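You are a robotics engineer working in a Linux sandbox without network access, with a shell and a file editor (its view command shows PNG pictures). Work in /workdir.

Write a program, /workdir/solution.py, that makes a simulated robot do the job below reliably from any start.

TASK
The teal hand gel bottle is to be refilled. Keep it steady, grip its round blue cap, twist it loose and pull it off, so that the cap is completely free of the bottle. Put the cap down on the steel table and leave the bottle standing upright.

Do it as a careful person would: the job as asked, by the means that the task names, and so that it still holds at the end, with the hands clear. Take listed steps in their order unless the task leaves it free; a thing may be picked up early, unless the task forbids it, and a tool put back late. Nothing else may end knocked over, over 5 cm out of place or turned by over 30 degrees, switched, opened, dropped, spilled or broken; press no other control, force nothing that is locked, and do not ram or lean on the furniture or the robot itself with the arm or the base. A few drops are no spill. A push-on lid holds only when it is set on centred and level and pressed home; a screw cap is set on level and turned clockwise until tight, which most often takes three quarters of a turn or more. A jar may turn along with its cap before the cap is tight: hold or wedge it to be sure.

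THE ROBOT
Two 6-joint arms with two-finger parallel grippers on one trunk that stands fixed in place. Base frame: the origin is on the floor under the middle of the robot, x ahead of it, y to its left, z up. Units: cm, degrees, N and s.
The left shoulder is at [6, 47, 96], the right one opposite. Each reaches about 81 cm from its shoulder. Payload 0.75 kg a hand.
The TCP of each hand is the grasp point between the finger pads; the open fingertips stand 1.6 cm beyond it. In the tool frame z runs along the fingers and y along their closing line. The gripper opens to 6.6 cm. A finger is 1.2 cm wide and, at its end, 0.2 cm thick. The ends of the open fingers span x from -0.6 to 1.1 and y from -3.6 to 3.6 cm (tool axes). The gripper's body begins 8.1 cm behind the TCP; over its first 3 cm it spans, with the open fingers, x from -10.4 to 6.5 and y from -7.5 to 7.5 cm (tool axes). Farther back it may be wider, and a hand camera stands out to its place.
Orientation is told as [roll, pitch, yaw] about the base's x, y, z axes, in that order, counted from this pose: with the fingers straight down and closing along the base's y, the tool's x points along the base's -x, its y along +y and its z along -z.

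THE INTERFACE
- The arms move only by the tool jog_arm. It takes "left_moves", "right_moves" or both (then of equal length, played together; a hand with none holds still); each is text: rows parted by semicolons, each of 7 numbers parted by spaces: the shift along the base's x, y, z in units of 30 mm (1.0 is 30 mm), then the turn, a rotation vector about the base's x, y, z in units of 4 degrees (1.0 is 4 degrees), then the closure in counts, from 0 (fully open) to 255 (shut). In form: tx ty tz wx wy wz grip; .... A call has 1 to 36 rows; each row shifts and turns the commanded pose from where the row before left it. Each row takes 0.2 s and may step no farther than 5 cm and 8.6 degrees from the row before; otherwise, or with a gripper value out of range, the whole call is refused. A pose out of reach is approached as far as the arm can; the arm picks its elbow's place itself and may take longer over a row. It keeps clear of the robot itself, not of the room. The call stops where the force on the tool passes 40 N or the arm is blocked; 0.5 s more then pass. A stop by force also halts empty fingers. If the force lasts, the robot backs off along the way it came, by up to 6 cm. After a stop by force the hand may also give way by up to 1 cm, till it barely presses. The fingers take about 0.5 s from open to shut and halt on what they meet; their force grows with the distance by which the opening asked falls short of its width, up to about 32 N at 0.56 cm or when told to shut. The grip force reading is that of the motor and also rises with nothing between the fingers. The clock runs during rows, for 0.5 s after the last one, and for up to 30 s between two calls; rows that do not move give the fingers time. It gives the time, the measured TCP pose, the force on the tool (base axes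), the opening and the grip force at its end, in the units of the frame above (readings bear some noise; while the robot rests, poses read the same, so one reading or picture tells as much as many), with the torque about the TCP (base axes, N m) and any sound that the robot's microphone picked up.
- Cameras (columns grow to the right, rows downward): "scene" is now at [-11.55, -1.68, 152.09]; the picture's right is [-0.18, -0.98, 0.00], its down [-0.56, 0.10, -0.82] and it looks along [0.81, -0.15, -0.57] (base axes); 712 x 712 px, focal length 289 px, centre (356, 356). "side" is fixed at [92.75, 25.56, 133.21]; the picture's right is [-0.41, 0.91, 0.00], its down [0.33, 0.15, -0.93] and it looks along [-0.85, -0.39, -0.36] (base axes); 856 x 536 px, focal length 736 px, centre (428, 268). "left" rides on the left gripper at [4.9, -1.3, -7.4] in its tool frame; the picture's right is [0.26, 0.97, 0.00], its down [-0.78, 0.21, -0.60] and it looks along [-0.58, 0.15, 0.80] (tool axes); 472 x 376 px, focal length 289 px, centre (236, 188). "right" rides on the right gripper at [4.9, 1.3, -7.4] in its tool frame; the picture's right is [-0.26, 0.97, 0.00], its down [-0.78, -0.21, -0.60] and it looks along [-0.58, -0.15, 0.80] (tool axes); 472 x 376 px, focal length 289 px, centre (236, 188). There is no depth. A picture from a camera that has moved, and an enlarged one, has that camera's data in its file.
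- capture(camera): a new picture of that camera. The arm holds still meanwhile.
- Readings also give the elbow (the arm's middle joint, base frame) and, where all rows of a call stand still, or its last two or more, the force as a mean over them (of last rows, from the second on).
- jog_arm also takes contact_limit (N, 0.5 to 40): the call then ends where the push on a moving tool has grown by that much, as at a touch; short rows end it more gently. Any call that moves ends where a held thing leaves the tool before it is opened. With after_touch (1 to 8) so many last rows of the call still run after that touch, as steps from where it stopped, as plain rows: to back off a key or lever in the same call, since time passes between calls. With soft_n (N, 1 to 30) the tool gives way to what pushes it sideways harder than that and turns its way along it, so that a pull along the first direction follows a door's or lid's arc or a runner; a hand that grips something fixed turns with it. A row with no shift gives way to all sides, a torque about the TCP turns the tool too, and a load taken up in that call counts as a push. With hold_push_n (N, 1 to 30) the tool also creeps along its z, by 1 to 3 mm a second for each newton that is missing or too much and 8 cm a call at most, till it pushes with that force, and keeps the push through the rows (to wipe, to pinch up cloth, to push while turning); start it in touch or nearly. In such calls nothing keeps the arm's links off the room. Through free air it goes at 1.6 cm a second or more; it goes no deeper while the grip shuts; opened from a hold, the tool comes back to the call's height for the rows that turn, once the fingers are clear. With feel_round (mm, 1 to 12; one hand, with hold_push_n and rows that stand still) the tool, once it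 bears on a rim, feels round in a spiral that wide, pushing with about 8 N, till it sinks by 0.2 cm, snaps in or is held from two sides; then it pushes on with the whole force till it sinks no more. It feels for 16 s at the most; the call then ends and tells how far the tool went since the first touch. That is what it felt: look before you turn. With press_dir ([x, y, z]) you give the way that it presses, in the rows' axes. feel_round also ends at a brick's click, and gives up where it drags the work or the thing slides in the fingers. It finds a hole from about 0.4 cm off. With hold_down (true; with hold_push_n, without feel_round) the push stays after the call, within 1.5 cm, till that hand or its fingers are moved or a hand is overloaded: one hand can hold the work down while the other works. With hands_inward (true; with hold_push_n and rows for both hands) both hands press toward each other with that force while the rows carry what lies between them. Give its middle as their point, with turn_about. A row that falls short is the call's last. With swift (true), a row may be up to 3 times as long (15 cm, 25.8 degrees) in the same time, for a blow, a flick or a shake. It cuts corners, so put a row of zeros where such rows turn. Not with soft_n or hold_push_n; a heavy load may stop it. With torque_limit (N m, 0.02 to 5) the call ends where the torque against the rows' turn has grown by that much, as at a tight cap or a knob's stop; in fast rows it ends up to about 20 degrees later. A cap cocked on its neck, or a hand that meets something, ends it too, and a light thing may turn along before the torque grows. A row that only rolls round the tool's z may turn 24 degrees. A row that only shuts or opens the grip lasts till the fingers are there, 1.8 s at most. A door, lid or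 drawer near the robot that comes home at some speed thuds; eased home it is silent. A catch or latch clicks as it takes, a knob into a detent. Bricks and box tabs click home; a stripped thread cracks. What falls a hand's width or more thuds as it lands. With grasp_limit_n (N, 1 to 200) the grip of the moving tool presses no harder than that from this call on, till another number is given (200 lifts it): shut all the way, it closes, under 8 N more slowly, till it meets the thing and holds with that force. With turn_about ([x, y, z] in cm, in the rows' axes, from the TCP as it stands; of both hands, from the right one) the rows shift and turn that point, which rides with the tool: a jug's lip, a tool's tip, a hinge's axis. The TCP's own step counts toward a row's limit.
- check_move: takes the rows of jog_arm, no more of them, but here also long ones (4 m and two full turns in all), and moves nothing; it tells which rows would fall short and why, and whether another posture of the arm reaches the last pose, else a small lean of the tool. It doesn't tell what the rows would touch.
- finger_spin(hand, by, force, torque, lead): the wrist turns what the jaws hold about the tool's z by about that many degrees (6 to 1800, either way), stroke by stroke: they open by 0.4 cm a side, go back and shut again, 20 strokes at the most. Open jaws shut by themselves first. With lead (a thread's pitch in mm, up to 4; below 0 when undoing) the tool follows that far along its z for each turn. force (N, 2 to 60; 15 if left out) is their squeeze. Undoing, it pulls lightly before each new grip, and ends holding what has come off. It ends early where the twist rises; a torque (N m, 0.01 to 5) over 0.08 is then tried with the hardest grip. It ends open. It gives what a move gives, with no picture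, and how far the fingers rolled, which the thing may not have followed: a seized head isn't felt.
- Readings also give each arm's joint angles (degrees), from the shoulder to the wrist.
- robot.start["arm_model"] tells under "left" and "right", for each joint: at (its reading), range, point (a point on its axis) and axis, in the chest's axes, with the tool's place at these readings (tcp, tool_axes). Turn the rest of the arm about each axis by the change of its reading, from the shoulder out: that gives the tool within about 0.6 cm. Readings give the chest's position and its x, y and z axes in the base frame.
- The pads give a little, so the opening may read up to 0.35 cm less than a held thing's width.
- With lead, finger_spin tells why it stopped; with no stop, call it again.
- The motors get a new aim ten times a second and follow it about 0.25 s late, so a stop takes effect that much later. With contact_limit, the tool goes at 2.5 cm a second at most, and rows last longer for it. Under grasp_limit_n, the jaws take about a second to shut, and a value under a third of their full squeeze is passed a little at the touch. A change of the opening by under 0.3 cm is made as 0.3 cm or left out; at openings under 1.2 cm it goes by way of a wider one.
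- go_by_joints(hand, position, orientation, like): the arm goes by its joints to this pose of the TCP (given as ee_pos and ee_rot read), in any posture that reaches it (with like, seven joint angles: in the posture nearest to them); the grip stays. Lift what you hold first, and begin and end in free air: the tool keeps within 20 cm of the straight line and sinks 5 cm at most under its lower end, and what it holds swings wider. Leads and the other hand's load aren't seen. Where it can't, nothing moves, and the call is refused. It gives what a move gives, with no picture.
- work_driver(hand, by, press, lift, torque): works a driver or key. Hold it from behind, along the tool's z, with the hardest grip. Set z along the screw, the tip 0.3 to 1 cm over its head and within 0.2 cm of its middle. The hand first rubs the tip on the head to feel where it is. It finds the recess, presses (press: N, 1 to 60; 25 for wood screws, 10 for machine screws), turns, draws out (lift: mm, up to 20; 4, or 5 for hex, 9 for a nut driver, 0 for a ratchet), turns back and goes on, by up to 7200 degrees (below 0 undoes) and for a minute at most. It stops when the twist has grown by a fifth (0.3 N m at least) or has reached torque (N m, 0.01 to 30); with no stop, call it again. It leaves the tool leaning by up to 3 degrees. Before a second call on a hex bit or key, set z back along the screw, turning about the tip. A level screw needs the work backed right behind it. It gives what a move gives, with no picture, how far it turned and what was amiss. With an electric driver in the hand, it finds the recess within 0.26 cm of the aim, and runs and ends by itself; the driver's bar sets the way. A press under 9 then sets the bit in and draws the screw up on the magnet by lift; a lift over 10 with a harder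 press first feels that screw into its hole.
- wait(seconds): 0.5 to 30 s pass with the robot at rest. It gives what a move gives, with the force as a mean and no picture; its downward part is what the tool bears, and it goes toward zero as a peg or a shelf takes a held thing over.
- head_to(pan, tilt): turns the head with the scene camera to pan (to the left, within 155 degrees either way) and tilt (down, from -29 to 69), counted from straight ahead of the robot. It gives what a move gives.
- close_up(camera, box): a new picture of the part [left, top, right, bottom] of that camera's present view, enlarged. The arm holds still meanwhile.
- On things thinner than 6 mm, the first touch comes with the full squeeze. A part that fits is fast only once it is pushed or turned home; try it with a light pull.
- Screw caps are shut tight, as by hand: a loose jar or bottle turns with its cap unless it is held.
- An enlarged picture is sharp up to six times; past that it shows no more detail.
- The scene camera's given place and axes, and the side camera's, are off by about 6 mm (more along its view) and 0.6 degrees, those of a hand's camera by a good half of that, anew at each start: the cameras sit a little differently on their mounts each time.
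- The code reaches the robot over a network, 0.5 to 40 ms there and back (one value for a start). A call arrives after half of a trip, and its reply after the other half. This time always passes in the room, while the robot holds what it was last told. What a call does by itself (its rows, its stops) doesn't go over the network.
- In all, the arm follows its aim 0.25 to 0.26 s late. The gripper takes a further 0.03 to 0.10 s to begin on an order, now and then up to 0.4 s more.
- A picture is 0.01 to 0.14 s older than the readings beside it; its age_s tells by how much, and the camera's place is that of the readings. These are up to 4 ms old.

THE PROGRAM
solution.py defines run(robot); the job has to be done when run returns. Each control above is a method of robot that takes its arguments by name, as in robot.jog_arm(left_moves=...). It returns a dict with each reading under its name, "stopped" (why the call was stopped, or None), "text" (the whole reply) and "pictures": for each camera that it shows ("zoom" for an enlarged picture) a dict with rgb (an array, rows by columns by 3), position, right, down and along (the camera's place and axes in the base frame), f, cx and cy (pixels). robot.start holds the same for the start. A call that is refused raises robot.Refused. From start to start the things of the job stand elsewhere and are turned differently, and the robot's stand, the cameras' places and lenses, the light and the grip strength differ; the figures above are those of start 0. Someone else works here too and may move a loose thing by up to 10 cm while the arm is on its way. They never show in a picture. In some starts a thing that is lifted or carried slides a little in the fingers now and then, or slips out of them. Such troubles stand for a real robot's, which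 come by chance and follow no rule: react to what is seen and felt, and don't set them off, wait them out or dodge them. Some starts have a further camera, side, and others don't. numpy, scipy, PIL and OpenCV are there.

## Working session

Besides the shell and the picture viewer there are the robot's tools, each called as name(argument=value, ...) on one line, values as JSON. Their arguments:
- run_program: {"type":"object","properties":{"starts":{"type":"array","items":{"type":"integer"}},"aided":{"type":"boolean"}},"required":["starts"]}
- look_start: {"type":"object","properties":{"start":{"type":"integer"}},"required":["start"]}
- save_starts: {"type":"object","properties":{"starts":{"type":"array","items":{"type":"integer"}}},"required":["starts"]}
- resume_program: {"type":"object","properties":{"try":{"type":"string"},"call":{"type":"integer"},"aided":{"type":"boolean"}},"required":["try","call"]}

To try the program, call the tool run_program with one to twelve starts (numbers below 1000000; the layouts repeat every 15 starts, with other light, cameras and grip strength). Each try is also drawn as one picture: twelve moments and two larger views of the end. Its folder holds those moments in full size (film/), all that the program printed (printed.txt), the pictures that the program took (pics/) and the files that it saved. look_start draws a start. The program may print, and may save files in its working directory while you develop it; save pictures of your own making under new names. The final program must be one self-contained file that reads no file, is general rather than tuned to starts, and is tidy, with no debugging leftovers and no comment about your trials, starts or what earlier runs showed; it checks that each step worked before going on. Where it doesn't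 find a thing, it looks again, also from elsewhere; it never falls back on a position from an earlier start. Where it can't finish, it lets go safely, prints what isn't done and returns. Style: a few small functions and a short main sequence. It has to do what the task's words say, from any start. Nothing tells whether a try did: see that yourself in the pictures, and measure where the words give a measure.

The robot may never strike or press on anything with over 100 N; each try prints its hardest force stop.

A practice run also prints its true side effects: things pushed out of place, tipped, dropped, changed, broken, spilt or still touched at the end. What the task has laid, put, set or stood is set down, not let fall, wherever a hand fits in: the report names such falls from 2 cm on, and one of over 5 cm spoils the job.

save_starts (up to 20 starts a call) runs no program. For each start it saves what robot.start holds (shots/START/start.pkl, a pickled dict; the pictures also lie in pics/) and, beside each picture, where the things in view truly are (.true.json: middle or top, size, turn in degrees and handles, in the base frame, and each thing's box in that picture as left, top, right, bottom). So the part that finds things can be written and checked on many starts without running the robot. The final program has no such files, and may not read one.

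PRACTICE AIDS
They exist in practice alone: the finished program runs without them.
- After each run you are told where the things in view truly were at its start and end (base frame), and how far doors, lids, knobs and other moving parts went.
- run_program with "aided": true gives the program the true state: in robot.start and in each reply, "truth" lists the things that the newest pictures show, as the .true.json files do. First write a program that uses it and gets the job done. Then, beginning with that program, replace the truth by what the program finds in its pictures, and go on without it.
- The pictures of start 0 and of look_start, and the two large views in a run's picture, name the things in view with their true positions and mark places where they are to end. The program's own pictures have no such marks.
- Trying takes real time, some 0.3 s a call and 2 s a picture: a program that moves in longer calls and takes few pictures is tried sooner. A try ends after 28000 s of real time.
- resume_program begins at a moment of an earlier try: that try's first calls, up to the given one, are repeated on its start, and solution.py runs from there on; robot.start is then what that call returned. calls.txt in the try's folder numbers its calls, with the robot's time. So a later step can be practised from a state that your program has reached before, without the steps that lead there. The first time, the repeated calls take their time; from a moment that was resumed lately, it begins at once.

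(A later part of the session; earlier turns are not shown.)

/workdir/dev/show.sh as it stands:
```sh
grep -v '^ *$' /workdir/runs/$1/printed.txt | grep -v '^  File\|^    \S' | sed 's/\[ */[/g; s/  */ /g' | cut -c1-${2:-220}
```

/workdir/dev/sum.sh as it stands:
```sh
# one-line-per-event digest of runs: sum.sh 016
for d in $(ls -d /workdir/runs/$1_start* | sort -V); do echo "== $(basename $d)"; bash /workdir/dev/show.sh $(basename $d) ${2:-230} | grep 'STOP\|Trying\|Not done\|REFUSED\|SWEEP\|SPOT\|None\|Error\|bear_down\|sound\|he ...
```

```bash
cd /workdir && for s in 3 6; do bash dev/show.sh 016_start$s 190 | grep -v 'move_to<grip_cap\|fit cap' | head -52; echo; done
```

```text
1 2s swing_to<withdraw L [27.9 46.89 115.66] r[0 1 0] q[94 0 110 0] F[11 -2 9] w6.61 o115.82 w6.61 F-0 [39.8, 9.0, 95.8] -107 0 | 101.1 -107
 fit body [41.28 8.15 100.95] 0.9
 fit body [40.78 7.95 101.11] 0.78
5 7s swing_to<hold_bottle R [40.28 -10.14 108.37] r[87 82 0] q[108 -84 -60 64] F[1 1 5] w6.61 o115.59 w6.61 F5 [39.8, 9.0, 95.8] -107 0 | 101.1 -107
6 9s move_to<hold_bottle R [40.01 -8.09 100.5 ] r[88 81 0] q[111 -75 -60 49] F[3 1 6] w6.61 o115.59 w6.61 F5 [39.8, 9.0, 95.8] -107 0 | 101.1 -107
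8 11s move_to<hold_bottle R [37.75 2.93 101.68] r[88 81 0] q[97 -70 -46 54] F[-12 -11 2] w6.61 o115.58 w6.61 F4 [39.8, 9.0, 95.8] -107 0 | 101.1 -107
9 11s move_to<hold_bottle R [38.25 3.44 102.74] r[88 81 0] q[95 -72 -46 57] F[-12 -12 0] w6.61 o115.58 w6.61 F4 [39.8, 9.0, 95.8] -107 0 | 101.1 -107
11 13s move_to<hold_bottle R [38.63 9.09 101.73] r[88 81 0] q[83 -73 -41 61] F[-12 -15 2] w6.61 o115.58 w6.61 F3 [39.8, 9.0, 95.8] -107 0 | 101.1 -107
13 14s move_to<hold_bottle R [38.68 9.25 101.09] r[87 81 0] q[83 -71 -41 58] F[2 4 6] w6.61 o115.58 w6.61 F3 [39.8, 9.0, 95.8] -107 0 | 101.1 -107
14 15s move_to<hold_bottle R [38.47 9.02 100.41] r[88 81 0] q[84 -70 -41 57] F[3 3 5] w6.61 o115.58 w6.61 F2 [39.8, 9.0, 95.8] -107 0 | 101.1 -107
15 20s press<bear_down R [38.35 8.64 98.22] r[87 84 -1] q[87 -61 -45 47] F[1 4 14] w6.61 o115.59 w6.61 F-0 [39.7, 8.9, 95.8] -107 0 | 101.1 -107
16 25s press<bear_down R [38.41 8.53 98.15] r[87 86 -1] q[88 -58 -47 44] F[4 6 23] w6.41 o115.61 w6.61 F1 [39.7, 8.9, 95.8] -107 0 | 101.1 -107
17 27s swing_to<reach_for L [35.69 16.5 111.22] r[-58 40 0] q[101 14 53 -22] F[1 1 8] w6.61 o98.15 w6.41 F23 [39.7, 8.9, 95.8] -107 0 | 101.1 -107
18 28s move_to<reach_for L [37.17 13.76 104.63] r[-58 40 0] q[106 15 40 -24] F[2 1 7] w6.61 o98.15 w6.41 F22 [39.7, 8.9, 95.8] -107 0 | 101.1 -107
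 SWEEP left d 49.0 tilt 40 [-50. 50.] holder 87.0
24 34s grip<grip_cap L [39.53 8.78 101.78] r[-100 40 -1] q[84 39 66 -76] F[-3 3 2] w2.81 o98.16 w6.41 F22 [39.7, 8.9, 95.8] -107 0 | 101.2 -107
25 38s twist_off<work L [39.7 8.7 102. ] r[1 40 -1] q[84 -39 64 75] F[-6 13 0] w2.81 o98.15 w6.38 F23 [39.7, 8.9, 95.8] -107 0 | 101.3 -7
26 41s press<comes_away L [39.43 8.89 102.08] r[2 38 1] q[83 -38 66 74] F[-5 15 -15] w2.81 o98.21 w6.38 F23 [39.4, 9.1, 95.8] -107 1 | 101.3 -6
27 42s grip<twist_off L [39.56 8.88 102.38] r[1 39 2] q[83 -38 66 73] F[-1 5 -7] w6.61 o98.19 w6.38 F24 [39.5, 9.0, 95.8] -107 0 | 101.3 -6
32 49s grip<grip_cap L [39.43 8.86 101.85] r[-99 41 -2] q[84 41 66 -76] F[-3 3 3] w2.84 o98.19 w6.38 F23 [39.5, 9.0, 95.8] -107 0 | 101.3 -6
33 53s twist_off<work L [39.51 8.83 102.11] r[0 42 -2] q[87 -41 61 78] F[-4 11 2] w2.84 o98.19 w6.38 F23 [39.5, 9.0, 95.8] -107 0 | 101.4 94
34 56s press<comes_away L [39.25 8.96 102.18] r[1 40 -1] q[86 -40 64 77] F[-4 14 -14] w2.81 o98.22 w6.38 F23 [39.3, 9.1, 95.8] -106 1 | 101.4 95
35 57s grip<twist_off L [39.29 8.97 102.19] r[1 40 -1] q[86 -40 64 77] F[1 -1 1] w6.61 o98.16 w6.38 F23 [39.4, 9.1, 95.8] -107 0 | 101.4 95
40 65s grip<grip_cap L [39.33 8.76 101.85] r[-100 41 -1] q[84 41 66 -78] F[9 -3 11] w2.81 o98.15 w6.38 F23 [39.4, 9.0, 95.8] -107 0 | 101.4 96
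41 69s twist_off<work L [39.48 8.88 102.09] r[0 41 -1] q[87 -41 62 76] F[-4 12 0] w2.81 o98.17 w6.38 F24 [39.4, 9.0, 95.8] -107 0 | 101.5 -165
42 72s press<comes_away L [39.08 9.06 103.78] r[0 40 1] q[83 -39 67 73] F[0 3 -8] w2.81 o98.17 w6.35 F24 [39.4, 9.0, 95.8] -107 0 | [39.0, 9.3, 103.1] -164 3
43 73s move_to<twist_off L [39.31 8.71 108.47] r[0 40 1] q[74 -37 74 67] F[-3 4 -8] w2.81 o98.17 w6.35 F24 [39.4, 9.0, 95.8] -107 0 | [39.2, 8.9, 107.8] -164 3
44 74s let_go<withdraw R [38.09 8.57 98.22] r[87 86 -1] q[88 -59 -47 44] F[2 5 16] w6.35 o108.55 w2.81 F-7 [39.4, 9.0, 95.8] -107 0 | [39.2, 9.0, 107.9] -164 3
45 75s let_go<withdraw R [38.02 8.47 98.26] r[87 84 0] q[88 -61 -45 47] F[6 8 10] w6.32 o108.60 w2.81 F-7 [39.3, 8.8, 95.8] -107 0 | [39.2, 9.0, 108.0] -164 2
46 76s let_go<withdraw R [37.97 8.35 98.35] r[87 83 0] q[88 -63 -44 49] F[4 5 4] w6.29 o108.64 w2.81 F-6 [39.3, 8.6, 95.8] -106 0 | [39.2, 9.0, 108.0] -164 2
47 77s grip<let_go R [37.95 8.28 98.13] r[88 82 0] q[88 -64 -44 50] F[6 4 5] w6.61 o108.67 w2.81 F-6 [39.3, 8.6, 95.8] -106 0 | [39.2, 8.9, 108.0] -164 2
48 79s move_to<withdraw R [37.87 8.14 98.19] r[88 80 1] q[88 -68 -42 54] F[3 2 -7] w6.61 o108.72 w2.81 F-5 [39.2, 8.4, 95.8] -106 1 | [39.3, 9.0, 108.1] -164 2
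49 80s move_to<withdraw R [38.05 8.37 99.6 ] r[88 79 2] q[86 -73 -41 61] F[0 -1 -12] w6.61 o108.77 w2.81 F-6 [39.4, 8.6, 97.3] -107 2 | [39.3, 9.0, 108.1] -164 2
50 81s move_to<withdraw R [38.27 8.45 101.58] r[87 82 0] q[86 -69 -41 56] F[10 12 -7] w6.61 o108.81 w2.81 F-5 [39.7, 8.8, 99.3] -107 2 | [39.3, 9.0, 108.2] -164 2
51 83s withdraw<work R [37.82 -0.93 105.22] r[87 83 -1] q[103 -72 -50 55] F[13 14 -6] w6.61 o108.85 w2.81 F-3 [39.3, -0.5, 102.9] -107 4 | [39.3, 9.0, 108.2] -164 2
52 84s withdraw<work R [37.77 -0.96 111.28] r[88 83 0] q[97 -82 -48 70] F[0 0 -12] w6.61 o108.87 w2.81 F-4 [39.3, -0.5, 109.1] -107 4 | [39.3, 9.0, 108.2] -164 2
53 88s swing_to<withdraw R [27.76 -46.99 115.19] r[0 2 0] q[95 0 110 0] F[2 1 -7] w6.61 o108.96 w2.81 F-3 [77.9, -45.3, 3.6] -148 91 | [39.3, 9.0, 108.3] -164 2 heard: thud, thud
 SPOT [47.5 19. 90.81] d 50.0 room 16.1
54 90s move_to<put_cap_down L [47.91 19. 105.54] r[-34 38 -1] q[94 2 44 -2] F[14 -11 4] w2.81 o115.28 w6.61 F-7 [80.8, -43.1, 3.5] -147 90 | [47.8, 19.3, 104.9] 162 2
55 92s move_to<set_down L [47.52 19.32 95.6 ] r[-34 40 -1] q[109 4 22 -4] F[2 -1 7] w2.81 o115.34 w6.61 F-6 [80.8, -43.1, 3.5] -147 90 | [47.4, 19.6, 95.0] 162 0
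56 93s move_to<set_down L [47.61 18.75 93.65] r[-34 40 -1] q[110 4 19 -3] F[2 1 6] w2.81 o115.36 w6.61 F-5 [80.8, -43.1, 3.5] -147 90 | [47.5, 19.0, 93.0] 162 0
57 99s press<set_down L [47.45 18.79 91.81] r[-34 41 -1] q[112 5 14 -4] F[-4 3 12] w2.81 o115.47 w6.61 F-1 [80.8, -43.1, 3.5] -147 90 | [47.3, 19.1, 91.2] 162 1
58 100s grip<set_down L [47.28 18.49 91.87] r[-34 41 -2] q[112 5 14 -4] F[-2 -2 1] w6.58 o115.49 w6.61 F-1 [80.8, -43.1, 3.5] -147 90 | [47.3, 19.3, 90.8] 164 0
59 102s move_to<withdraw L [46.81 18.94 91.88] r[-34 38 -2] q[111 4 19 -3] F[0 -2 -11] w6.61 o115.51 w6.61 F-0 [80.8, -43.1, 3.5] -147 90 | [47.3, 19.3, 90.8] 164 0
60 104s move_to<withdraw L [47.46 18.51 94.76] r[-34 38 -1] q[107 3 25 -2] F[0 0 -10] w6.61 o115.53 w6.61 F-1 [80.8, -43.1, 3.5] -147 90 | [47.3, 19.3, 90.8] 164 0
61 105s withdraw<clear_hands L [43.41 21.34 103.92] r[-34 39 -2] q[108 2 38 -1] F[9 -8 -1] w6.61 o115.54 w6.61 F-0 [80.8, -43.1, 3.5] -147 90 | [47.3, 19.3, 90.8] 164 0
62 107s withdraw<clear_hands L [43.43 21.38 111.51] r[-34 38 -2] q[94 2 53 0] F[2 -2 -8] w6.61 o115.55 w6.61 F0 [80.8, -43.1, 3.5] -147 90 | [47.3, 19.3, 90.8] 164 0
63 108s swing_to<withdraw L [27.91 46.9 115.71] r[0 1 0] q[94 0 110 0] F[10 0 8] w6.61 o115.57 w6.61 F-1 [80.8, -43.1, 3.5] -147 90 | [47.3, 19.3, 90.8] 164 0
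 fit body [66.4 23.69 120.93] 0.21
 fit body [136.93 43.01 180.76] 0.0
 fit body [54.31 22.91 126.08] 0.18
 fit body [79.23 -41.18 14.65] 0.62

1 2s swing_to<withdraw L [27.92 46.86 115.64] r[0 1 0] q[94 0 110 0] F[11 -1 8] w6.60 o115.84 w6.60 F-2 [40.8, 10.8, 95.8] 171 0 | 101.1 171
 fit body [40.06 12.14 102.64] 0.89
 fit body [39.61 11.96 102.83] 0.78
5 7s swing_to<hold_bottle R [37.47 -6.05 110.04] r[82 82 0] q[110 -77 -46 63] F[2 1 5] w6.60 o115.61 w6.60 F4 [40.8, 10.8, 95.8] 171 0 | 101.1 171
6 8s move_to<hold_bottle R [37.4 -4. 102.04] r[82 82 0] q[113 -64 -48 46] F[3 1 7] w6.60 o115.61 w6.60 F3 [40.8, 10.8, 95.8] 171 0 | 101.1 171
8 10s move_to<hold_bottle R [37.59 6.07 100.12] r[82 81 0] q[96 -59 -39 46] F[-9 -13 2] w6.60 o115.61 w6.60 F2 [40.8, 10.8, 95.8] 171 0 | 101.1 171
10 12s move_to<hold_bottle R [39.13 11.64 100.45] r[82 81 0] q[80 -65 -34 56] F[-11 -15 1] w6.60 o115.62 w6.60 F2 [40.8, 10.8, 95.8] 171 0 | 101.1 171
12 13s move_to<hold_bottle R [39.26 11.78 99.62] r[82 81 0] q[79 -64 -34 55] F[-8 -9 4] w6.60 o115.62 w6.60 F2 [40.8, 10.8, 95.8] 171 0 | 101.1 171
13 18s press<bear_down R [39.35 11.41 96.9 ] r[82 84 0] q[82 -54 -39 43] F[3 4 14] w6.60 o115.65 w6.60 F2 [40.6, 10.7, 95.8] 171 0 | 101.1 171
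14 23s press<bear_down R [39.36 11.38 96.88] r[82 86 0] q[82 -51 -40 41] F[4 3 22] w6.45 o115.66 w6.60 F1 [40.6, 10.7, 95.8] 171 0 | 101.1 171
15 25s swing_to<reach_for L [34.22 20.31 112.03] r[-56 36 0] q[103 12 59 -21] F[1 1 6] w6.60 o96.88 w6.45 F23 [40.6, 10.7, 95.8] 171 0 | 101.1 171
16 26s move_to<reach_for L [35.98 17.58 106.15] r[-56 36 0] q[108 13 47 -22] F[0 0 7] w6.60 o96.88 w6.45 F22 [40.6, 10.7, 95.8] 171 0 | 101.1 171
 SWEEP left d 51.0 tilt 37 [-50. 45.] holder 82.0
26 34s grip<grip_cap L [40.69 10.6 102.49] r[-96 36 -2] q[82 35 68 -71] F[0 -2 0] w2.82 o96.91 w6.45 F23 [40.6, 10.7, 95.8] 171 0 | 101.2 171
27 38s twist_off<work L [40.13 10.65 101.69] r[0 35 1] q[85 -33 65 68] F[-10 20 -19] w2.82 o96.76 w6.51 F22 [40.6, 10.6, 95.9] 173 2 | 101.4 -82
28 41s press<comes_away L [40.18 10.61 101.69] r[0 35 1] q[84 -33 65 68] F[-7 11 -11] w2.82 o96.76 w6.51 F24 [40.6, 10.6, 95.9] 173 2 | 101.4 -82
29 42s grip<twist_off L [40.61 10.64 102.26] r[0 36 2] q[84 -34 65 68] F[-2 4 -5] w6.60 o96.73 w6.51 F22 [40.6, 10.6, 95.9] 173 2 | 101.3 -82
34 49s grip<grip_cap L [40.79 10.4 102.63] r[-96 38 -2] q[82 37 68 -72] F[4 1 8] w2.82 o96.70 w6.51 F22 [40.6, 10.6, 95.8] 172 1 | 101.3 -82
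35 52s twist_off<work L [40.58 10.75 101.7 ] r[0 37 -1] q[87 -34 61 70] F[-9 19 -9] w2.82 o96.69 w6.51 F23 [40.7, 10.5, 95.8] 172 1 | 101.4 14
36 55s press<comes_away L [40.55 10.73 101.71] r[0 36 -1] q[87 -34 62 70] F[-8 18 -14] w2.82 o96.70 w6.51 F24 [40.6, 10.5, 95.8] 172 1 | 101.4 15
37 56s grip<twist_off L [40.66 10.42 102.23] r[-1 37 -1] q[86 -34 62 69] F[-1 4 -3] w6.60 o96.69 w6.51 F23 [40.6, 10.6, 95.8] 172 1 | 101.4 15
42 64s grip<grip_cap L [40.8 10.32 102.87] r[-96 38 -2] q[82 37 68 -72] F[-8 4 0] w2.82 o96.65 w6.51 F24 [40.6, 10.5, 95.8] 173 0 | 101.4 15
43 68s twist_off<work L [40.81 10.66 102.45] r[-1 38 -1] q[87 -35 61 69] F[-7 15 -3] w2.79 o96.63 w6.51 F25 [40.7, 10.4, 95.8] 173 0 | [40.7, 10.4, 102.1] 109 3
44 70s press<comes_away L [40.56 10.55 104.93] r[-1 37 0] q[82 -34 67 66] F[-2 5 -7] w2.79 o96.62 w6.51 F23 [40.7, 10.4, 95.8] 173 0 | [40.4, 10.3, 104.6] 109 2
45 72s move_to<twist_off L [40.89 10.45 109.58] r[-1 37 0] q[73 -32 74 60] F[-4 7 -8] w2.79 o96.62 w6.51 F23 [40.7, 10.4, 95.8] 173 0 | [40.7, 10.3, 109.2] 109 2
46 73s let_go<withdraw R [39.36 11.25 96.63] r[82 86 1] q[82 -51 -41 42] F[8 10 15] w6.51 o109.67 w2.79 F-7 [40.7, 10.4, 95.8] 172 0 | [40.7, 10.3, 109.3] 110 2
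47 74s let_go<withdraw R [39.29 11.14 96.61] r[82 84 1] q[83 -54 -39 44] F[8 11 8] w6.54 o109.70 w2.79 F-6 [40.6, 10.3, 95.8] 172 0 | [40.8, 10.3, 109.3] 110 2
48 75s let_go<withdraw R [39.24 11.02 96.59] r[82 82 1] q[83 -56 -38 46] F[4 6 4] w6.51 o109.73 w2.79 F-6 [40.6, 10.2, 95.8] 172 0 | [40.8, 10.3, 109.4] 110 2
49 76s grip<let_go R [39.24 11. 96.55] r[82 83 1] q[83 -56 -38 46] F[10 10 5] w6.60 o109.76 w2.79 F-5 [40.6, 10.1, 95.8] 172 0 | [40.8, 10.3, 109.4] 110 2
50 78s move_to<withdraw R [39.11 10.86 96.56] r[82 80 1] q[83 -60 -35 50] F[5 4 -7] w6.60 o109.81 w2.79 F-3 [40.4, 9.9, 95.8] 172 0 | [40.8, 10.3, 109.4] 110 2
51 79s move_to<withdraw R [39.17 11.05 98.15] r[82 78 2] q[81 -67 -33 58] F[1 -1 -11] w6.60 o109.83 w2.79 F-3 [40.5, 10.1, 97.4] 172 1 | [40.8, 10.3, 109.4] 110 2
52 80s move_to<withdraw R [39.43 11.24 99.71] r[82 82 1] q[81 -61 -35 53] F[8 11 -8] w6.60 o109.85 w2.79 F-4 [40.7, 10.4, 99.0] 172 3 | [40.8, 10.3, 109.5] 110 2
53 82s withdraw<work R [37.9 2. 103.44] r[82 83 1] q[102 -61 -43 49] F[11 14 -7] w6.60 o109.86 w2.79 F-3 [39.2, 1.1, 102.6] 172 4 | [40.8, 10.3, 109.5] 110 2
54 83s withdraw<work R [37.85 1.96 111.55] r[82 83 1] q[95 -77 -38 70] F[1 0 -11] w6.60 o109.87 w2.79 F-2 [39.0, 1.1, 110.9] 172 4 | [40.8, 10.3, 109.5] 110 2
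55 87s swing_to<withdraw R [27.67 -47. 115.23] r[0 2 0] q[95 0 110 0] F[2 2 -12] w6.60 o109.90 w2.79 F-2 [26.5, -46.7, 115.3] 93 82 | [40.8, 10.3, 109.5] 110 2
 SPOT [50. 23. 92.53] d 50.0 room 14.2
56 89s move_to<put_cap_down L [50.54 22.97 107.34] r[-29 39 -1] q[90 2 47 -1] F[10 -5 1] w2.79 o115.35 w6.60 F-8 [26.5, -46.7, 115.4] 93 82 | [50.3, 22.9, 106.4] 81 1
57 91s move_to<set_down L [49.57 23.05 96.92] r[-29 40 -1] q[108 2 24 -2] F[2 -1 7] w2.79 o115.41 w6.60 F-7 [26.5, -46.7, 115.5] 93 82 | [49.2, 22.7, 96.0] 80 3
58 92s move_to<set_down L [50.13 22.79 95.33] r[-29 40 -1] q[108 3 22 -3] F[1 -2 7] w2.79 o115.43 w6.60 F-7 [26.5, -46.7, 115.5] 93 82 | [49.7, 22.5, 94.4] 80 3
59 98s press<set_down L [49.9 22.98 92.08] r[-29 41 -1] q[112 5 14 -5] F[-6 2 6] w2.79 o115.55 w6.60 F-5 [26.4, -46.7, 115.6] 93 82 | [49.4, 22.5, 91.2] 79 4
60 99s grip<set_down L [50.49 23.99 92.24] r[-27 41 -1] q[112 4 14 -4] F[1 7 7] w6.51 o115.56 w6.60 F-4 [26.4, -46.7, 115.6] 93 82 | [49.5, 22.6, 90.8] 81 0
61 100s move_to<withdraw L [49.55 23.29 92.44] r[-28 38 -1] q[111 3 20 -2] F[1 -1 -10] w6.60 o115.58 w6.60 F-5 [26.4, -46.7, 115.6] 93 82 | [49.5, 22.6, 90.8] 81 0
62 102s move_to<withdraw L [50.58 23.69 95.13] r[-29 38 -1] q[106 4 25 -5] F[0 -2 -10] w6.60 o115.60 w6.60 F-4 [26.4, -46.7, 115.7] 93 82 | [49.5, 22.6, 90.8] 81 0
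63 104s withdraw<clear_hands L [46.24 26.34 104.42] r[-29 39 -1] q[107 4 39 -5] F[9 -5 -2] w6.60 o115.58 w6.60 F-1 [26.4, -46.7, 115.7] 93 82 | [49.5, 22.6, 90.8] 81 0
64 105s withdraw<clear_hands L [46.23 26.43 111.43] r[-29 38 -1] q[95 3 53 -3] F[3 0 -8] w6.60 o115.59 w6.60 F-2 [26.4, -46.7, 115.7] 93 82 | [49.5, 22.6, 90.8] 81 0
65 107s swing_to<withdraw L [27.86 46.84 115.53] r[0 1 0] q[94 0 110 0] F[8 -1 3] w6.60 o115.60 w6.60 F-2 [26.4, -46.7, 115.7] 93 82 | [49.5, 22.6, 90.8] 81 0
 fit body [19.71 -40.52 127.94] 0.24
 fit body [40.36 17.14 131.11] 0.18
 fit body [148.88 73.81 81.88] 0.55
 fit body [98.72 36.94 109.64] 0.34
 fit body [23.85 -46.51 124.31] 0.26
 fit body [77.93 24.54 118.42] 0.18
```

```bash
cd /workdir && for s in 8; do bash dev/show.sh 016_start$s 190 | head -70; echo; done
```

```text
1 2s swing_to<withdraw L [27.83 46.88 115.7 ] r[0 1 0] q[94 0 110 0] F[12 -2 10] w6.60 o112.21 w6.60 F6 [51.5, 0.9, 95.8] 110 0 | 101.1 110
2 4s swing_to<withdraw R [27.88 -46.92 115.68] r[0 1 0] q[94 0 110 0] F[11 2 7] w6.60 o115.66 w6.60 F8 [51.5, 0.9, 95.8] 110 0
 fit body [53.87 0.32 100.2 ] 0.9
 fit body [52.28 0.25 101.3 ] 0.68
6 9s swing_to<hold_bottle R [47.61 -17.16 108.06] r[75 81 0] q[106 -84 -58 65] F[-13 -2 -1] w6.60 o115.64 w6.60 F5 [51.5, 0.9, 95.8] 110 0 | 101.1 110
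7 11s move_to<hold_bottle R [48.44 -15.48 101.01] r[75 81 0] q[108 -76 -59 51] F[2 1 6] w6.60 o115.63 w6.60 F5 [51.5, 0.9, 95.8] 110 0 | 101.1 110
 fit cap [53.31 0.06 103.85] [0.96, 0.96, 0.96]
9 12s move_to<hold_bottle R [51.76 -5.85 102.59] r[75 81 1] q[88 -77 -48 62] F[-12 -8 2] w6.60 o115.63 w6.60 F4 [51.5, 0.9, 95.8] 110 0 | 101.1 110
 fit cap [52.41 0.1 103.44] [0.82, 0.82, 0.82]
11 14s move_to<hold_bottle R [52.35 0.06 102.47] r[75 81 1] q[77 -78 -42 67] F[-14 -10 2] w6.60 o115.63 w6.60 F4 [51.5, 0.9, 95.8] 110 0 | 101.1 110
 fit cap [52.04 0.01 102.95] [0.96, 0.94, 0.94]
13 15s move_to<hold_bottle R [52.37 0.07 101.45] r[75 81 0] q[78 -76 -42 63] F[2 1 5] w6.60 o115.63 w6.60 F2 [51.5, 0.9, 95.8] 110 0 | 101.1 110
14 16s move_to<hold_bottle R [52.11 0.01 100.76] r[75 81 0] q[79 -74 -42 62] F[2 2 5] w6.60 o115.63 w6.60 F3 [51.5, 0.9, 95.8] 110 0 | 101.1 110
15 22s press<bear_down R [51.78 -0.27 98.62] r[75 84 -1] q[82 -66 -45 52] F[6 5 16] w6.60 o115.63 w6.60 F2 [51.3, 0.9, 95.8] 110 0 | 101.1 110
16 26s press<bear_down R [51.82 -0.35 98.57] r[75 86 -1] q[83 -63 -47 49] F[6 5 23] w6.58 o115.65 w6.60 F2 [51.3, 0.9, 95.8] 110 0 | 101.2 110
Trying again: the fingers missed the bottle's shoulder.
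17 28s let_go<withdraw R [51.72 -0.4 98.59] r[75 85 -1] q[83 -64 -46 50] F[6 6 13] w6.58 o115.65 w6.60 F2 [51.2, 0.8, 95.8] 110 0 | 101.1 110
18 29s let_go<withdraw R [51.58 -0.46 98.62] r[75 84 -1] q[83 -67 -46 52] F[2 1 8] w6.58 o115.65 w6.60 F1 [51.1, 0.7, 95.8] 110 0 | 101.1 110
19 30s let_go<withdraw R [51.46 -0.49 98.62] r[76 82 -1] q[83 -69 -45 54] F[3 2 3] w6.58 o115.66 w6.60 F1 [51.0, 0.6, 95.8] 111 0 | 101.2 111
20 31s grip<let_go R [51.44 -0.5 98.61] r[76 82 -1] q[83 -70 -45 54] F[0 0 3] w6.60 o115.66 w6.60 F2 [51.0, 0.6, 95.8] 111 0 | 101.1 111
21 33s move_to<withdraw R [51.42 -0.55 98.76] r[76 80 2] q[82 -74 -43 61] F[0 -1 -6] w6.60 o115.66 w6.60 F1 [51.0, 0.5, 95.9] 111 2 | 101.2 111
22 34s move_to<withdraw R [51.52 -0.48 100.55] r[76 79 2] q[80 -79 -42 68] F[2 0 -12] w6.60 o115.67 w6.60 F1 [51.1, 0.5, 97.7] 110 4 | [51.4, 0.6, 103.0] 110 4
23 35s move_to<withdraw R [51.73 -0.44 102.01] r[75 82 -1] q[81 -74 -43 60] F[18 12 -7] w6.60 o115.67 w6.60 F2 [51.4, 0.7, 99.1] 110 2 | [51.3, 0.5, 104.5] 110 2
24 37s withdraw<clear_hands R [49.15 -9.44 106.05] r[76 84 -2] q[98 -75 -52 58] F[14 10 -4] w6.60 o115.69 w6.60 F3 [53.5, 10.1, 93.4] -161 91 | [51.8, 15.2, 93.3] -161 91
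25 38s withdraw<clear_hands R [49.02 -9.55 111.42] r[76 83 -1] q[93 -83 -50 70] F[2 0 -8] w6.60 o115.69 w6.60 F2 [53.5, 10.1, 93.4] -161 91 | [51.8, 15.2, 93.3] -161 91
26 42s swing_to<withdraw R [27.86 -46.98 115.65] r[0 1 0] q[94 0 110 0] F[10 2 8] w6.60 o115.70 w6.60 F2 [53.5, 10.1, 93.4] -161 91
 fit body [91.54 15.73 69.24] 0.31
 fit body [65.2 20.52 122.62] 0.25
 fit body [85.63 12.44 74.43] 0.29
 fit body [104.88 32.59 108.66] 0.37
 fit body [81.34 9.73 79.1 ] 0.53
 fit body [105.97 31.79 108.62] 0.27
 fit body [46.92 14.73 172.73] 0.46
 fit body [77.96 12.49 80.52] 0.28
 fit body [65.39 20.61 124.05] 0.27
35 49s swing_to<views L [24.86 30.2 123.81] r[-42 11 0] q[73 0 113 0] F[-5 6 -15] w6.60 o115.62 w6.60 F1 [53.5, 10.1, 93.4] -161 91 | [51.8, 15.2, 93.3] -161 91
 fit body [66.81 3.78 89.92] 0.41
 fit body [123.7 43.81 101.78] 0.5
37 51s swing_to<views R [24.79 -30.17 123.83] r[42 12 0] q[73 0 113 0] F[-5 -6 -14] w6.60 o123.86 w6.60 F-13 [53.5, 10.1, 93.4] -161 91 | [51.8, 15.2, 93.3] -161 91
 fit body [65.99 20.77 91.29] 0.39
 fit body [79.47 4.03 121.29] 0.25
Trying again: the bottle is not seen standing upright.
39 52s swing_to<withdraw L [27.74 46.9 115.73] r[0 1 0] q[94 0 110 0] F[10 0 11] w6.60 o123.87 w6.60 F-12 [53.5, 10.1, 93.4] -161 91
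40 54s swing_to<withdraw R [27.73 -46.88 115.66] r[0 1 0] q[94 0 110 0] F[10 1 10] w6.60 o115.70 w6.60 F10 [53.5, 10.1, 93.4] -161 91
 fit body [81.08 8.48 79.62] 0.54
 fit body [95.33 28.93 112.39] 0.35
 fit body [109.4 17.29 53.56] 0.41
 fit body [104.9 32.56 108.53] 0.37
 fit body [85.8 10.2 75.1] 0.5
 fit body [69.48 20.38 121.92] 0.18
 fit body [46.93 14.74 172.81] 0.46
 fit body [77.95 12.51 80.51] 0.31
 fit body [74.87 23.77 120.45] 0.22
49 62s swing_to<views L [24.85 30.21 123.83] r[-42 11 0] q[73 0 113 0] F[-6 6 -15] w6.60 o115.61 w6.60 F3 [53.5, 10.1, 93.4] -161 91 | [51.8, 15.2, 93.3] -161 91
 fit body [68.25 3.12 88.43] 0.4
 fit body [122.76 43.78 102. ] 0.48
51 64s swing_to<views R [24.84 -30.19 123.89] r[42 11 0] q[73 0 113 0] F[-6 -7 -14] w6.60 o123.89 w6.60 F-14 [53.5, 10.1, 93.4] -161 91 | [51.8, 15.2, 93.3] -161 91
 fit body [65.09 19.87 92.17] 0.46
 fit body [71.84 27.18 85.94] 0.16
Trying again: the cap is seen neither on the bottle nor on the table.
54 65s swing_to<withdraw L [27.77 46.91 115.74] r[0 1 0] q[94 0 110 0] F[11 0 10] w6.60 o123.93 w6.60 F-13 [53.5, 10.1, 93.4] -161 91
55 67s swing_to<withdraw R [27.76 -46.83 115.65] r[0 1 0] q[94 0 110 0] F[10 2 10] w6.60 o115.75 w6.60 F7 [53.5, 10.1, 93.4] -161 91
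 fit body [99.25 17.81 62.44] 0.33
 fit body [73.66 22.62 119.51] 0.26
 fit body [87.19 7.02 74.02] 0.51
 fit body [102.45 31.94 109.05] 0.43
 fit body [68.19 10.26 90.27] 0.17
 fit body [92.26 27.18 114.38] 0.25
 fit body [46.91 14.73 172.59] 0.44
 fit body [76.94 12.34 81.46] 0.28
```

```bash
cd /workdir && bash dev/sum.sh 016 170 'comes_away\|Trying again: the bottle is not\|Trying again: the cap is seen' | cut -c1-175 | head -120; bash dev/show.sh 016_start1 260 | grep -B3 -A3 STOP
```

```text
== 016_start1
18 24s press<bear_down R [48.55 -1.66 98.46] r[78 84 -1] q[91 -65 -49 48] F[5 5 13] w6.59 o115.64 w6.59 F1 [48.5, -0.7, 95.8] 96 0 | 101.1 96
19 29s press<bear_down R [48.5 -1.74 98.4 ] r[78 86 -2] q[92 -62 -51 44] F[2 2 22] w6.45 o115.67 w6.59 F1 [48.4, -0.8, 95.8] 95 0 | 101.1 95
 SWEEP left d 63.0 tilt 54 [-36. 36.] holder 78.0
29 43s grip<twist_off L [50.04 0.29 101.25] r[-9 51 2] q[57 -46 56 63] F[3 -5 1] w3.60 o98.42 w6.43 F-0 [48.4, -0.8, 95.8] 96 0 | 101.2 167 STOP stopped in row 1 (left ha
31 49s press<bear_down R [48.42 -1.91 98.28] r[77 89 -4] q[93 -58 -54 38] F[6 5 15] w6.61 o101.19 w6.59 F2 [48.4, -0.8, 95.8] 95 0 | 101.2 166
32 54s press<bear_down R [48.39 -2. 98.19] r[77 91 -4] q[93 -56 -56 35] F[4 3 22] w6.43 o101.16 w6.59 F1 [48.3, -0.8, 95.8] 95 0 | 101.2 166
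65 104s grip<let_go R [48. -2.03 98.24] r[78 87 -4] q[93 -60 -53 39] F[4 5 2] w6.61 o108.51 w2.58 F5 [47.9, -1.0, 95.8] 96 0 | [47.0, -1.9, 108.7] 23 2
 SPOT [40.5 8.5 91.41] d 52.0 room 12.2
76 126s grip<set_down L [41.28 9.17 91.55] r[-47 42 -1] q[109 4 13 -3] F[-2 8 6] w6.47 o115.57 w6.59 F-1 [47.6, -1.1, 95.8] 97 0 | [38.8, 8.2, 90.8] -11 0
== 016_start2
16 22s press<bear_down R [43.1 4.47 97.73] r[85 84 -1] q[88 -65 -48 49] F[1 3 14] w6.60 o115.67 w6.60 F2 [41.1, 5.4, 95.8] 165 0 | 101.1 165
17 27s press<bear_down R [43.1 4.42 97.66] r[85 86 -1] q[88 -62 -50 46] F[4 5 23] w6.42 o115.67 w6.60 F2 [41.1, 5.4, 95.8] 165 0 | 101.1 165
 SWEEP left d 54.0 tilt 44 [-50. 50.] holder 85.0
 fit cap None [0.43, 0.45, 0.36, 0.0, 0.0, 0.0]
57 94s grip<let_go R [42.63 4.18 97.71] r[85 83 0] q[89 -67 -48 50] F[3 4 4] w6.61 o108.91 w3.06 F-5 [40.6, 5.2, 95.8] 165 0 | [40.4, 5.5, 108.2] -155 20
 SPOT [45.5 15.5 91.4] d 51.0 room 23.0
67 116s grip<set_down L [44.64 14.57 91.8 ] r[-40 41 -1] q[112 4 14 -4] F[-11 0 10] w6.42 o115.61 w6.60 F0 [40.4, 5.0, 95.8] 166 0 | [45.1, 15.8, 90.8] 171 0
== 016_start3
15 20s press<bear_down R [38.35 8.64 98.22] r[87 84 -1] q[87 -61 -45 47] F[1 4 14] w6.61 o115.59 w6.61 F-0 [39.7, 8.9, 95.8] -107 0 | 101.1 -107
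16 25s press<bear_down R [38.41 8.53 98.15] r[87 86 -1] q[88 -58 -47 44] F[4 6 23] w6.41 o115.61 w6.61 F1 [39.7, 8.9, 95.8] -107 0 | 101.1 -107
 SWEEP left d 49.0 tilt 40 [-50. 50.] holder 87.0
47 77s grip<let_go R [37.95 8.28 98.13] r[88 82 0] q[88 -64 -44 50] F[6 4 5] w6.61 o108.67 w2.81 F-6 [39.3, 8.6, 95.8] -106 0 | [39.2, 8.9, 108.0] -164 2
53 88s swing_to<withdraw R [27.76 -46.99 115.19] r[0 2 0] q[95 0 110 0] F[2 1 -7] w6.61 o108.96 w2.81 F-3 [77.9, -45.3, 3.6] -148 91 | [39.3, 9.0, 108.3] -164 2 heard: th
 SPOT [47.5 19. 90.81] d 50.0 room 16.1
58 100s grip<set_down L [47.28 18.49 91.87] r[-34 41 -2] q[112 5 14 -4] F[-2 -2 1] w6.58 o115.49 w6.61 F-1 [80.8, -43.1, 3.5] -147 90 | [47.3, 19.3, 90.8] 164 0
Not done: the cap is not seen put down beside the upright bottle, as the bottle is not seen standing upright.
== 016_start5
15 21s press<bear_down R [51.76 1.6 97.8 ] r[74 84 -1] q[80 -64 -43 51] F[7 6 15] w6.60 o115.64 w6.60 F2 [52.0, 2.2, 95.8] -26 0 | 101.1 -26
16 26s press<bear_down R [51.75 1.52 97.77] r[74 86 -1] q[80 -60 -45 47] F[5 6 22] w6.44 o115.65 w6.60 F2 [52.0, 2.1, 95.8] -26 0 | 101.2 -26
 SWEEP left d 65.0 tilt 55 [-28. 28.] holder 74.0
77 107s grip<let_go R [51.23 1.49 98.73] r[75 82 1] q[80 -68 -42 56] F[0 0 1] w6.60 o109.75 w2.77 F-4 [51.4, 1.9, 95.8] -26 0 | [52.3, 3.2, 108.7] -99 3
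 SPOT [42. 8.5 92.1] d 53.0 room 13.3
87 128s grip<set_down L [42.02 8.56 92.29] r[-47 42 -1] q[106 3 15 -2] F[1 0 1] w6.57 o115.56 w6.60 F-1 [51.3, 1.9, 95.8] -26 0 | [42.0, 9.0, 90.8] -131 0
== 016_start6
13 18s press<bear_down R [39.35 11.41 96.9 ] r[82 84 0] q[82 -54 -39 43] F[3 4 14] w6.60 o115.65 w6.60 F2 [40.6, 10.7, 95.8] 171 0 | 101.1 171
14 23s press<bear_down R [39.36 11.38 96.88] r[82 86 0] q[82 -51 -40 41] F[4 3 22] w6.45 o115.66 w6.60 F1 [40.6, 10.7, 95.8] 171 0 | 101.1 171
 SWEEP left d 51.0 tilt 37 [-50. 45.] holder 82.0
49 76s grip<let_go R [39.24 11. 96.55] r[82 83 1] q[83 -56 -38 46] F[10 10 5] w6.60 o109.76 w2.79 F-5 [40.6, 10.1, 95.8] 172 0 | [40.8, 10.3, 109.4] 110 2
 SPOT [50. 23. 92.53] d 50.0 room 14.2
60 99s grip<set_down L [50.49 23.99 92.24] r[-27 41 -1] q[112 4 14 -4] F[1 7 7] w6.51 o115.56 w6.60 F-4 [26.4, -46.7, 115.6] 93 82 | [49.5, 22.6, 90.8] 81 0
Not done: the cap is not seen put down beside the upright bottle, as the bottle is not seen standing upright.
== 016_start7
14 19s press<bear_down R [46.2 11.16 96.53] r[62 85 0] q[76 -21 -28 18] F[2 3 14] w6.60 o115.66 w6.60 F4 [46.1, 11.4, 95.8] 47 0 | 101.1 47
15 24s press<bear_down R [46.14 11.13 96.5 ] r[62 88 0] q[77 -18 -32 15] F[5 6 24] w6.40 o115.65 w6.60 F2 [46.0, 11.4, 95.8] 47 0 | 101.1 47
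 SWEEP left d 53.0 tilt 42 [-50. 22.] holder 62.0
96 148s grip<let_go R [45.16 11.14 96.73] r[63 83 0] q[78 -22 -25 20] F[1 6 5] w6.60 o107.55 w2.55 F-6 [45.1, 11.8, 95.8] 48 0 | [43.4, 12.9, 106.5] 145 2
 SPOT [49.5 22. 91.96] d 50.0 room 16.5
107 169s grip<set_down L [48.83 21.02 91.9 ] r[-31 43 -1] q[114 6 12 -5] F[-7 -5 11] w6.42 o115.62 w6.60 F2 [45.2, 11.6, 95.8] 48 0 | [49.0, 23.4, 90.8] 136 0
== 016_start8
15 22s press<bear_down R [51.78 -0.27 98.62] r[75 84 -1] q[82 -66 -45 52] F[6 5 16] w6.60 o115.63 w6.60 F2 [51.3, 0.9, 95.8] 110 0 | 101.1 110
16 26s press<bear_down R [51.82 -0.35 98.57] r[75 86 -1] q[83 -63 -47 49] F[6 5 23] w6.58 o115.65 w6.60 F2 [51.3, 0.9, 95.8] 110 0 | 101.2 110
Trying again: the fingers missed the bottle's shoulder.
20 31s grip<let_go R [51.44 -0.5 98.61] r[76 82 -1] q[83 -70 -45 54] F[0 0 3] w6.60 o115.66 w6.60 F2 [51.0, 0.6, 95.8] 111 0 | 101.1 111
Not done: the cap is not seen put down beside the upright bottle, as the bottle is not seen standing upright.
== 016_start9
16 22s press<bear_down R [47.07 3.94 97.63] r[81 84 -1] q[82 -66 -46 51] F[5 4 14] w6.61 o115.64 w6.61 F3 [46.7, 4.3, 95.8] -143 0 | 101.1 -143
17 27s press<bear_down R [47.09 3.9 97.6 ] r[81 86 -1] q[83 -63 -48 48] F[4 3 22] w6.38 o115.65 w6.61 F2 [46.7, 4.3, 95.8] -143 0 | 101.1 -143
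 SWEEP left d 58.0 tilt 49 [-50. 45.] holder 81.0
50 76s twist_off<work L [45.5 5.09 103.78] r[-13 50 2] q[78 -46 52 64] F[6 -11 5] w0.00 o97.62 w6.44 F22 [45.8, 4.9, 95.8] -142 0 | 101.4 120 STOP stopped in row 15 (left
65 102s grip<let_go R [46.39 3.74 98.42] r[81 81 1] q[83 -70 -44 56] F[4 5 3] w6.58 o109.50 w2.81 F-4 [45.7, 4.4, 95.8] -142 0 | [45.4, 4.3, 109.4] -147 1
 SPOT [49. 14. 92.27] d 54.0 room 26.0
75 123s grip<set_down L [49.49 14.88 91.44] r[-36 42 -1] q[103 3 16 -2] F[-3 9 6] w6.50 o115.52 w6.58 F-1 [45.7, 4.4, 95.8] -142 0 | [48.6, 13.6, 90.8] 177 0
== 016_start10
18 22s press<bear_down L [47.29 -16.29 98.39] r[-57 92 0] q[58 -2 -24 1] F[9 -11 9] w6.61 o115.66 w6.61 F2 [48.0, -17.7, 95.8] 123 0 | 101.1 123
19 28s press<bear_down L [47.17 -15.9 98.49] r[-57 96 0] q[59 -1 -30 1] F[4 -6 22] w6.15 o115.68 w6.61 F1 [47.9, -17.5, 95.8] 123 0 | 101.1 123
 SWEEP right d 51.0 tilt 39 [-10. 50.] holder -57.0
71 102s grip<let_go L [46.68 -15.89 98.73] r[-57 90 0] q[61 -1 -22 1] F[4 -7 4] w6.61 o109.85 w2.78 F-4 [47.4, -17.4, 95.8] 124 0 | [47.5, -17.4, 109.6] 65 3
 SPOT [38. -8. 92.33] d 50.0 room 16.9
81 123s grip<set_down R [37.2 -7.44 92.24] r[51 42 -1] q[112 -5 14 4] F[-3 4 13] w6.50 o115.58 w6.61 F3 [47.5, -17.4, 95.8] 124 0 | [38.4, -9.1, 90.8] 27 0
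== 016_start11
19 24s press<bear_down R [52.61 0.26 98.08] r[76 84 -1] q[78 -69 -46 54] F[8 6 14] w6.60 o115.68 w6.60 F2 [50.7, 1.8, 95.8] -76 0 | 101.1 -76
20 29s press<bear_down R [52.63 0.12 98.05] r[76 86 -1] q[79 -65 -48 51] F[10 8 21] w6.41 o115.70 w6.60 F0 [50.7, 1.7, 95.8] -77 0 | 101.2 -77
 SWEEP left d 62.0 tilt 56 [-43. 39.] holder 76.0
71 101s grip<let_go R [51.7 0.29 98.07] r[77 82 1] q[79 -71 -46 57] F[2 3 5] w6.61 o108.44 w2.83 F-5 [49.7, 1.8, 95.8] -76 0 | [49.7, 2.8, 106.7] -104 5
 SPOT [42. 7.5 90.79] d 53.0 room 12.5
81 124s grip<set_down L [42.15 7.5 92.47] r[-47 42 -1] q[104 3 16 -2] F[2 0 0] w6.60 o115.59 w6.60 F-0 [49.7, 1.6, 95.8] -76 0 | [42.7, 8.1, 90.8] -146 0
== 016_start13
16 20s press<bear_down L [46.78 -17.64 97.42] r[-57 90 0] q[54 2 -19 -2] F[9 -17 14] w6.59 o115.67 w6.59 F1 [48.5, -16.7, 95.8] -135 0 | 101.1 -135
17 25s press<bear_down L [46.64 -17.57 97.4 ] r[-57 92 0] q[54 2 -23 -1] F[3 -8 22] w6.40 o115.68 w6.59 F1 [48.4, -16.6, 95.8] -135 0 | 101.1 -135
 SWEEP right d 52.0 tilt 39 [-10. 50.] holder -57.0
66 94s grip<let_go L [46.05 -17.56 97.42] r[-57 87 0] q[56 4 -17 -3] F[-2 -3 5] w6.59 o108.77 w2.81 F-4 [47.7, -16.7, 95.8] -134 0 | [47.8, -17.3, 107.5] 162 2
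 SPOT [39.5 -4. 91.99] d 55.0 room 7.5
76 116s grip<set_down R [39.53 -4.18 91.93] r[52 41 -2] q[102 -5 18 4] F[0 -1 2] w6.59 o115.67 w6.59 F3 [47.9, -16.4, 95.8] -134 0 | [38.9, -3.7, 90.8] 130 0
== 016_start14
14 20s press<bear_down R [49.72 3.17 96.98] r[71 84 0] q[84 -54 -40 42] F[5 5 14] w6.60 o115.67 w6.60 F2 [52.3, 1.2, 95.8] 159 0 | 101.1 159
15 25s press<bear_down R [49.68 3.15 97.01] r[71 86 0] q[84 -51 -42 40] F[-1 1 23] w6.40 o115.66 w6.60 F2 [52.3, 1.2, 95.8] 160 0 | 101.2 160
 SWEEP left d 65.0 tilt 56 [-30. 30.] holder 71.0
67 100s grip<let_go R [49.18 2.82 97.82] r[72 82 0] q[85 -59 -38 48] F[3 2 4] w6.57 o109.95 w2.76 F-5 [51.4, 1.1, 95.8] 161 0 | [51.9, 1.4, 109.5] 94 1
 SPOT [43. 8. 93.01] d 54.0 room 19.1
77 122s grip<set_down L [42.89 8.24 92.01] r[-47 42 -1] q[104 4 16 -4] F[0 0 0] w6.57 o115.54 w6.57 F-2 [51.5, 1.1, 95.8] 161 0 | [42.4, 8.1, 90.8] 56 0
26 37s grip<grip_cap L [49.06 -1.03 102.11] r[-84 54 -1] q[60 48 52 -66] F[-20 13 0] w2.63 o98.42 w6.54 F22 [48.5, -0.8, 95.8] 95 0 | 101.2 95
27 40s twist_off<work L [50.26 0.3 101.25] r[-10 53 2] q[60 -48 53 65] F[-11 28 0] w2.60 o98.41 w6.51 F22 [48.5, -0.8, 95.8] 95 0 | 101.2 166
28 43s press<comes_away L [50.07 0.33 101.23] r[-9 51 2] q[57 -46 56 63] F[-12 31 -15] w2.60 o98.40 w6.41 F22 [48.4, -0.8, 95.8] 96 0 | 101.2 167
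29 43s grip<twist_off L [50.04 0.29 101.25] r[-9 51 2] q[57 -46 56 63] F[3 -5 1] w3.60 o98.42 w6.43 F-0 [48.4, -0.8, 95.8] 96 0 | 101.2 167 STOP stopped in row 1 (left hand): the force on the tool passed its limit at 40 N (the readings are from after the stop)
30 44s grip<twist_off L [50.04 0.29 101.24] r[-10 51 2] q[57 -46 56 63] F[4 -10 3] w6.59 o98.42 w6.43 F1 [48.4, -0.8, 95.8] 96 0 | 101.2 167
31 49s press<bear_down R [48.42 -1.91 98.28] r[77 89 -4] q[93 -58 -54 38] F[6 5 15] w6.61 o101.19 w6.59 F2 [48.4, -0.8, 95.8] 95 0 | 101.2 166
32 54s press<bear_down R [48.39 -2. 98.19] r[77 91 -4] q[93 -56 -56 35] F[4 3 22] w6.43 o101.16 w6.59 F1 [48.3, -0.8, 95.8] 95 0 | 101.2 166
```

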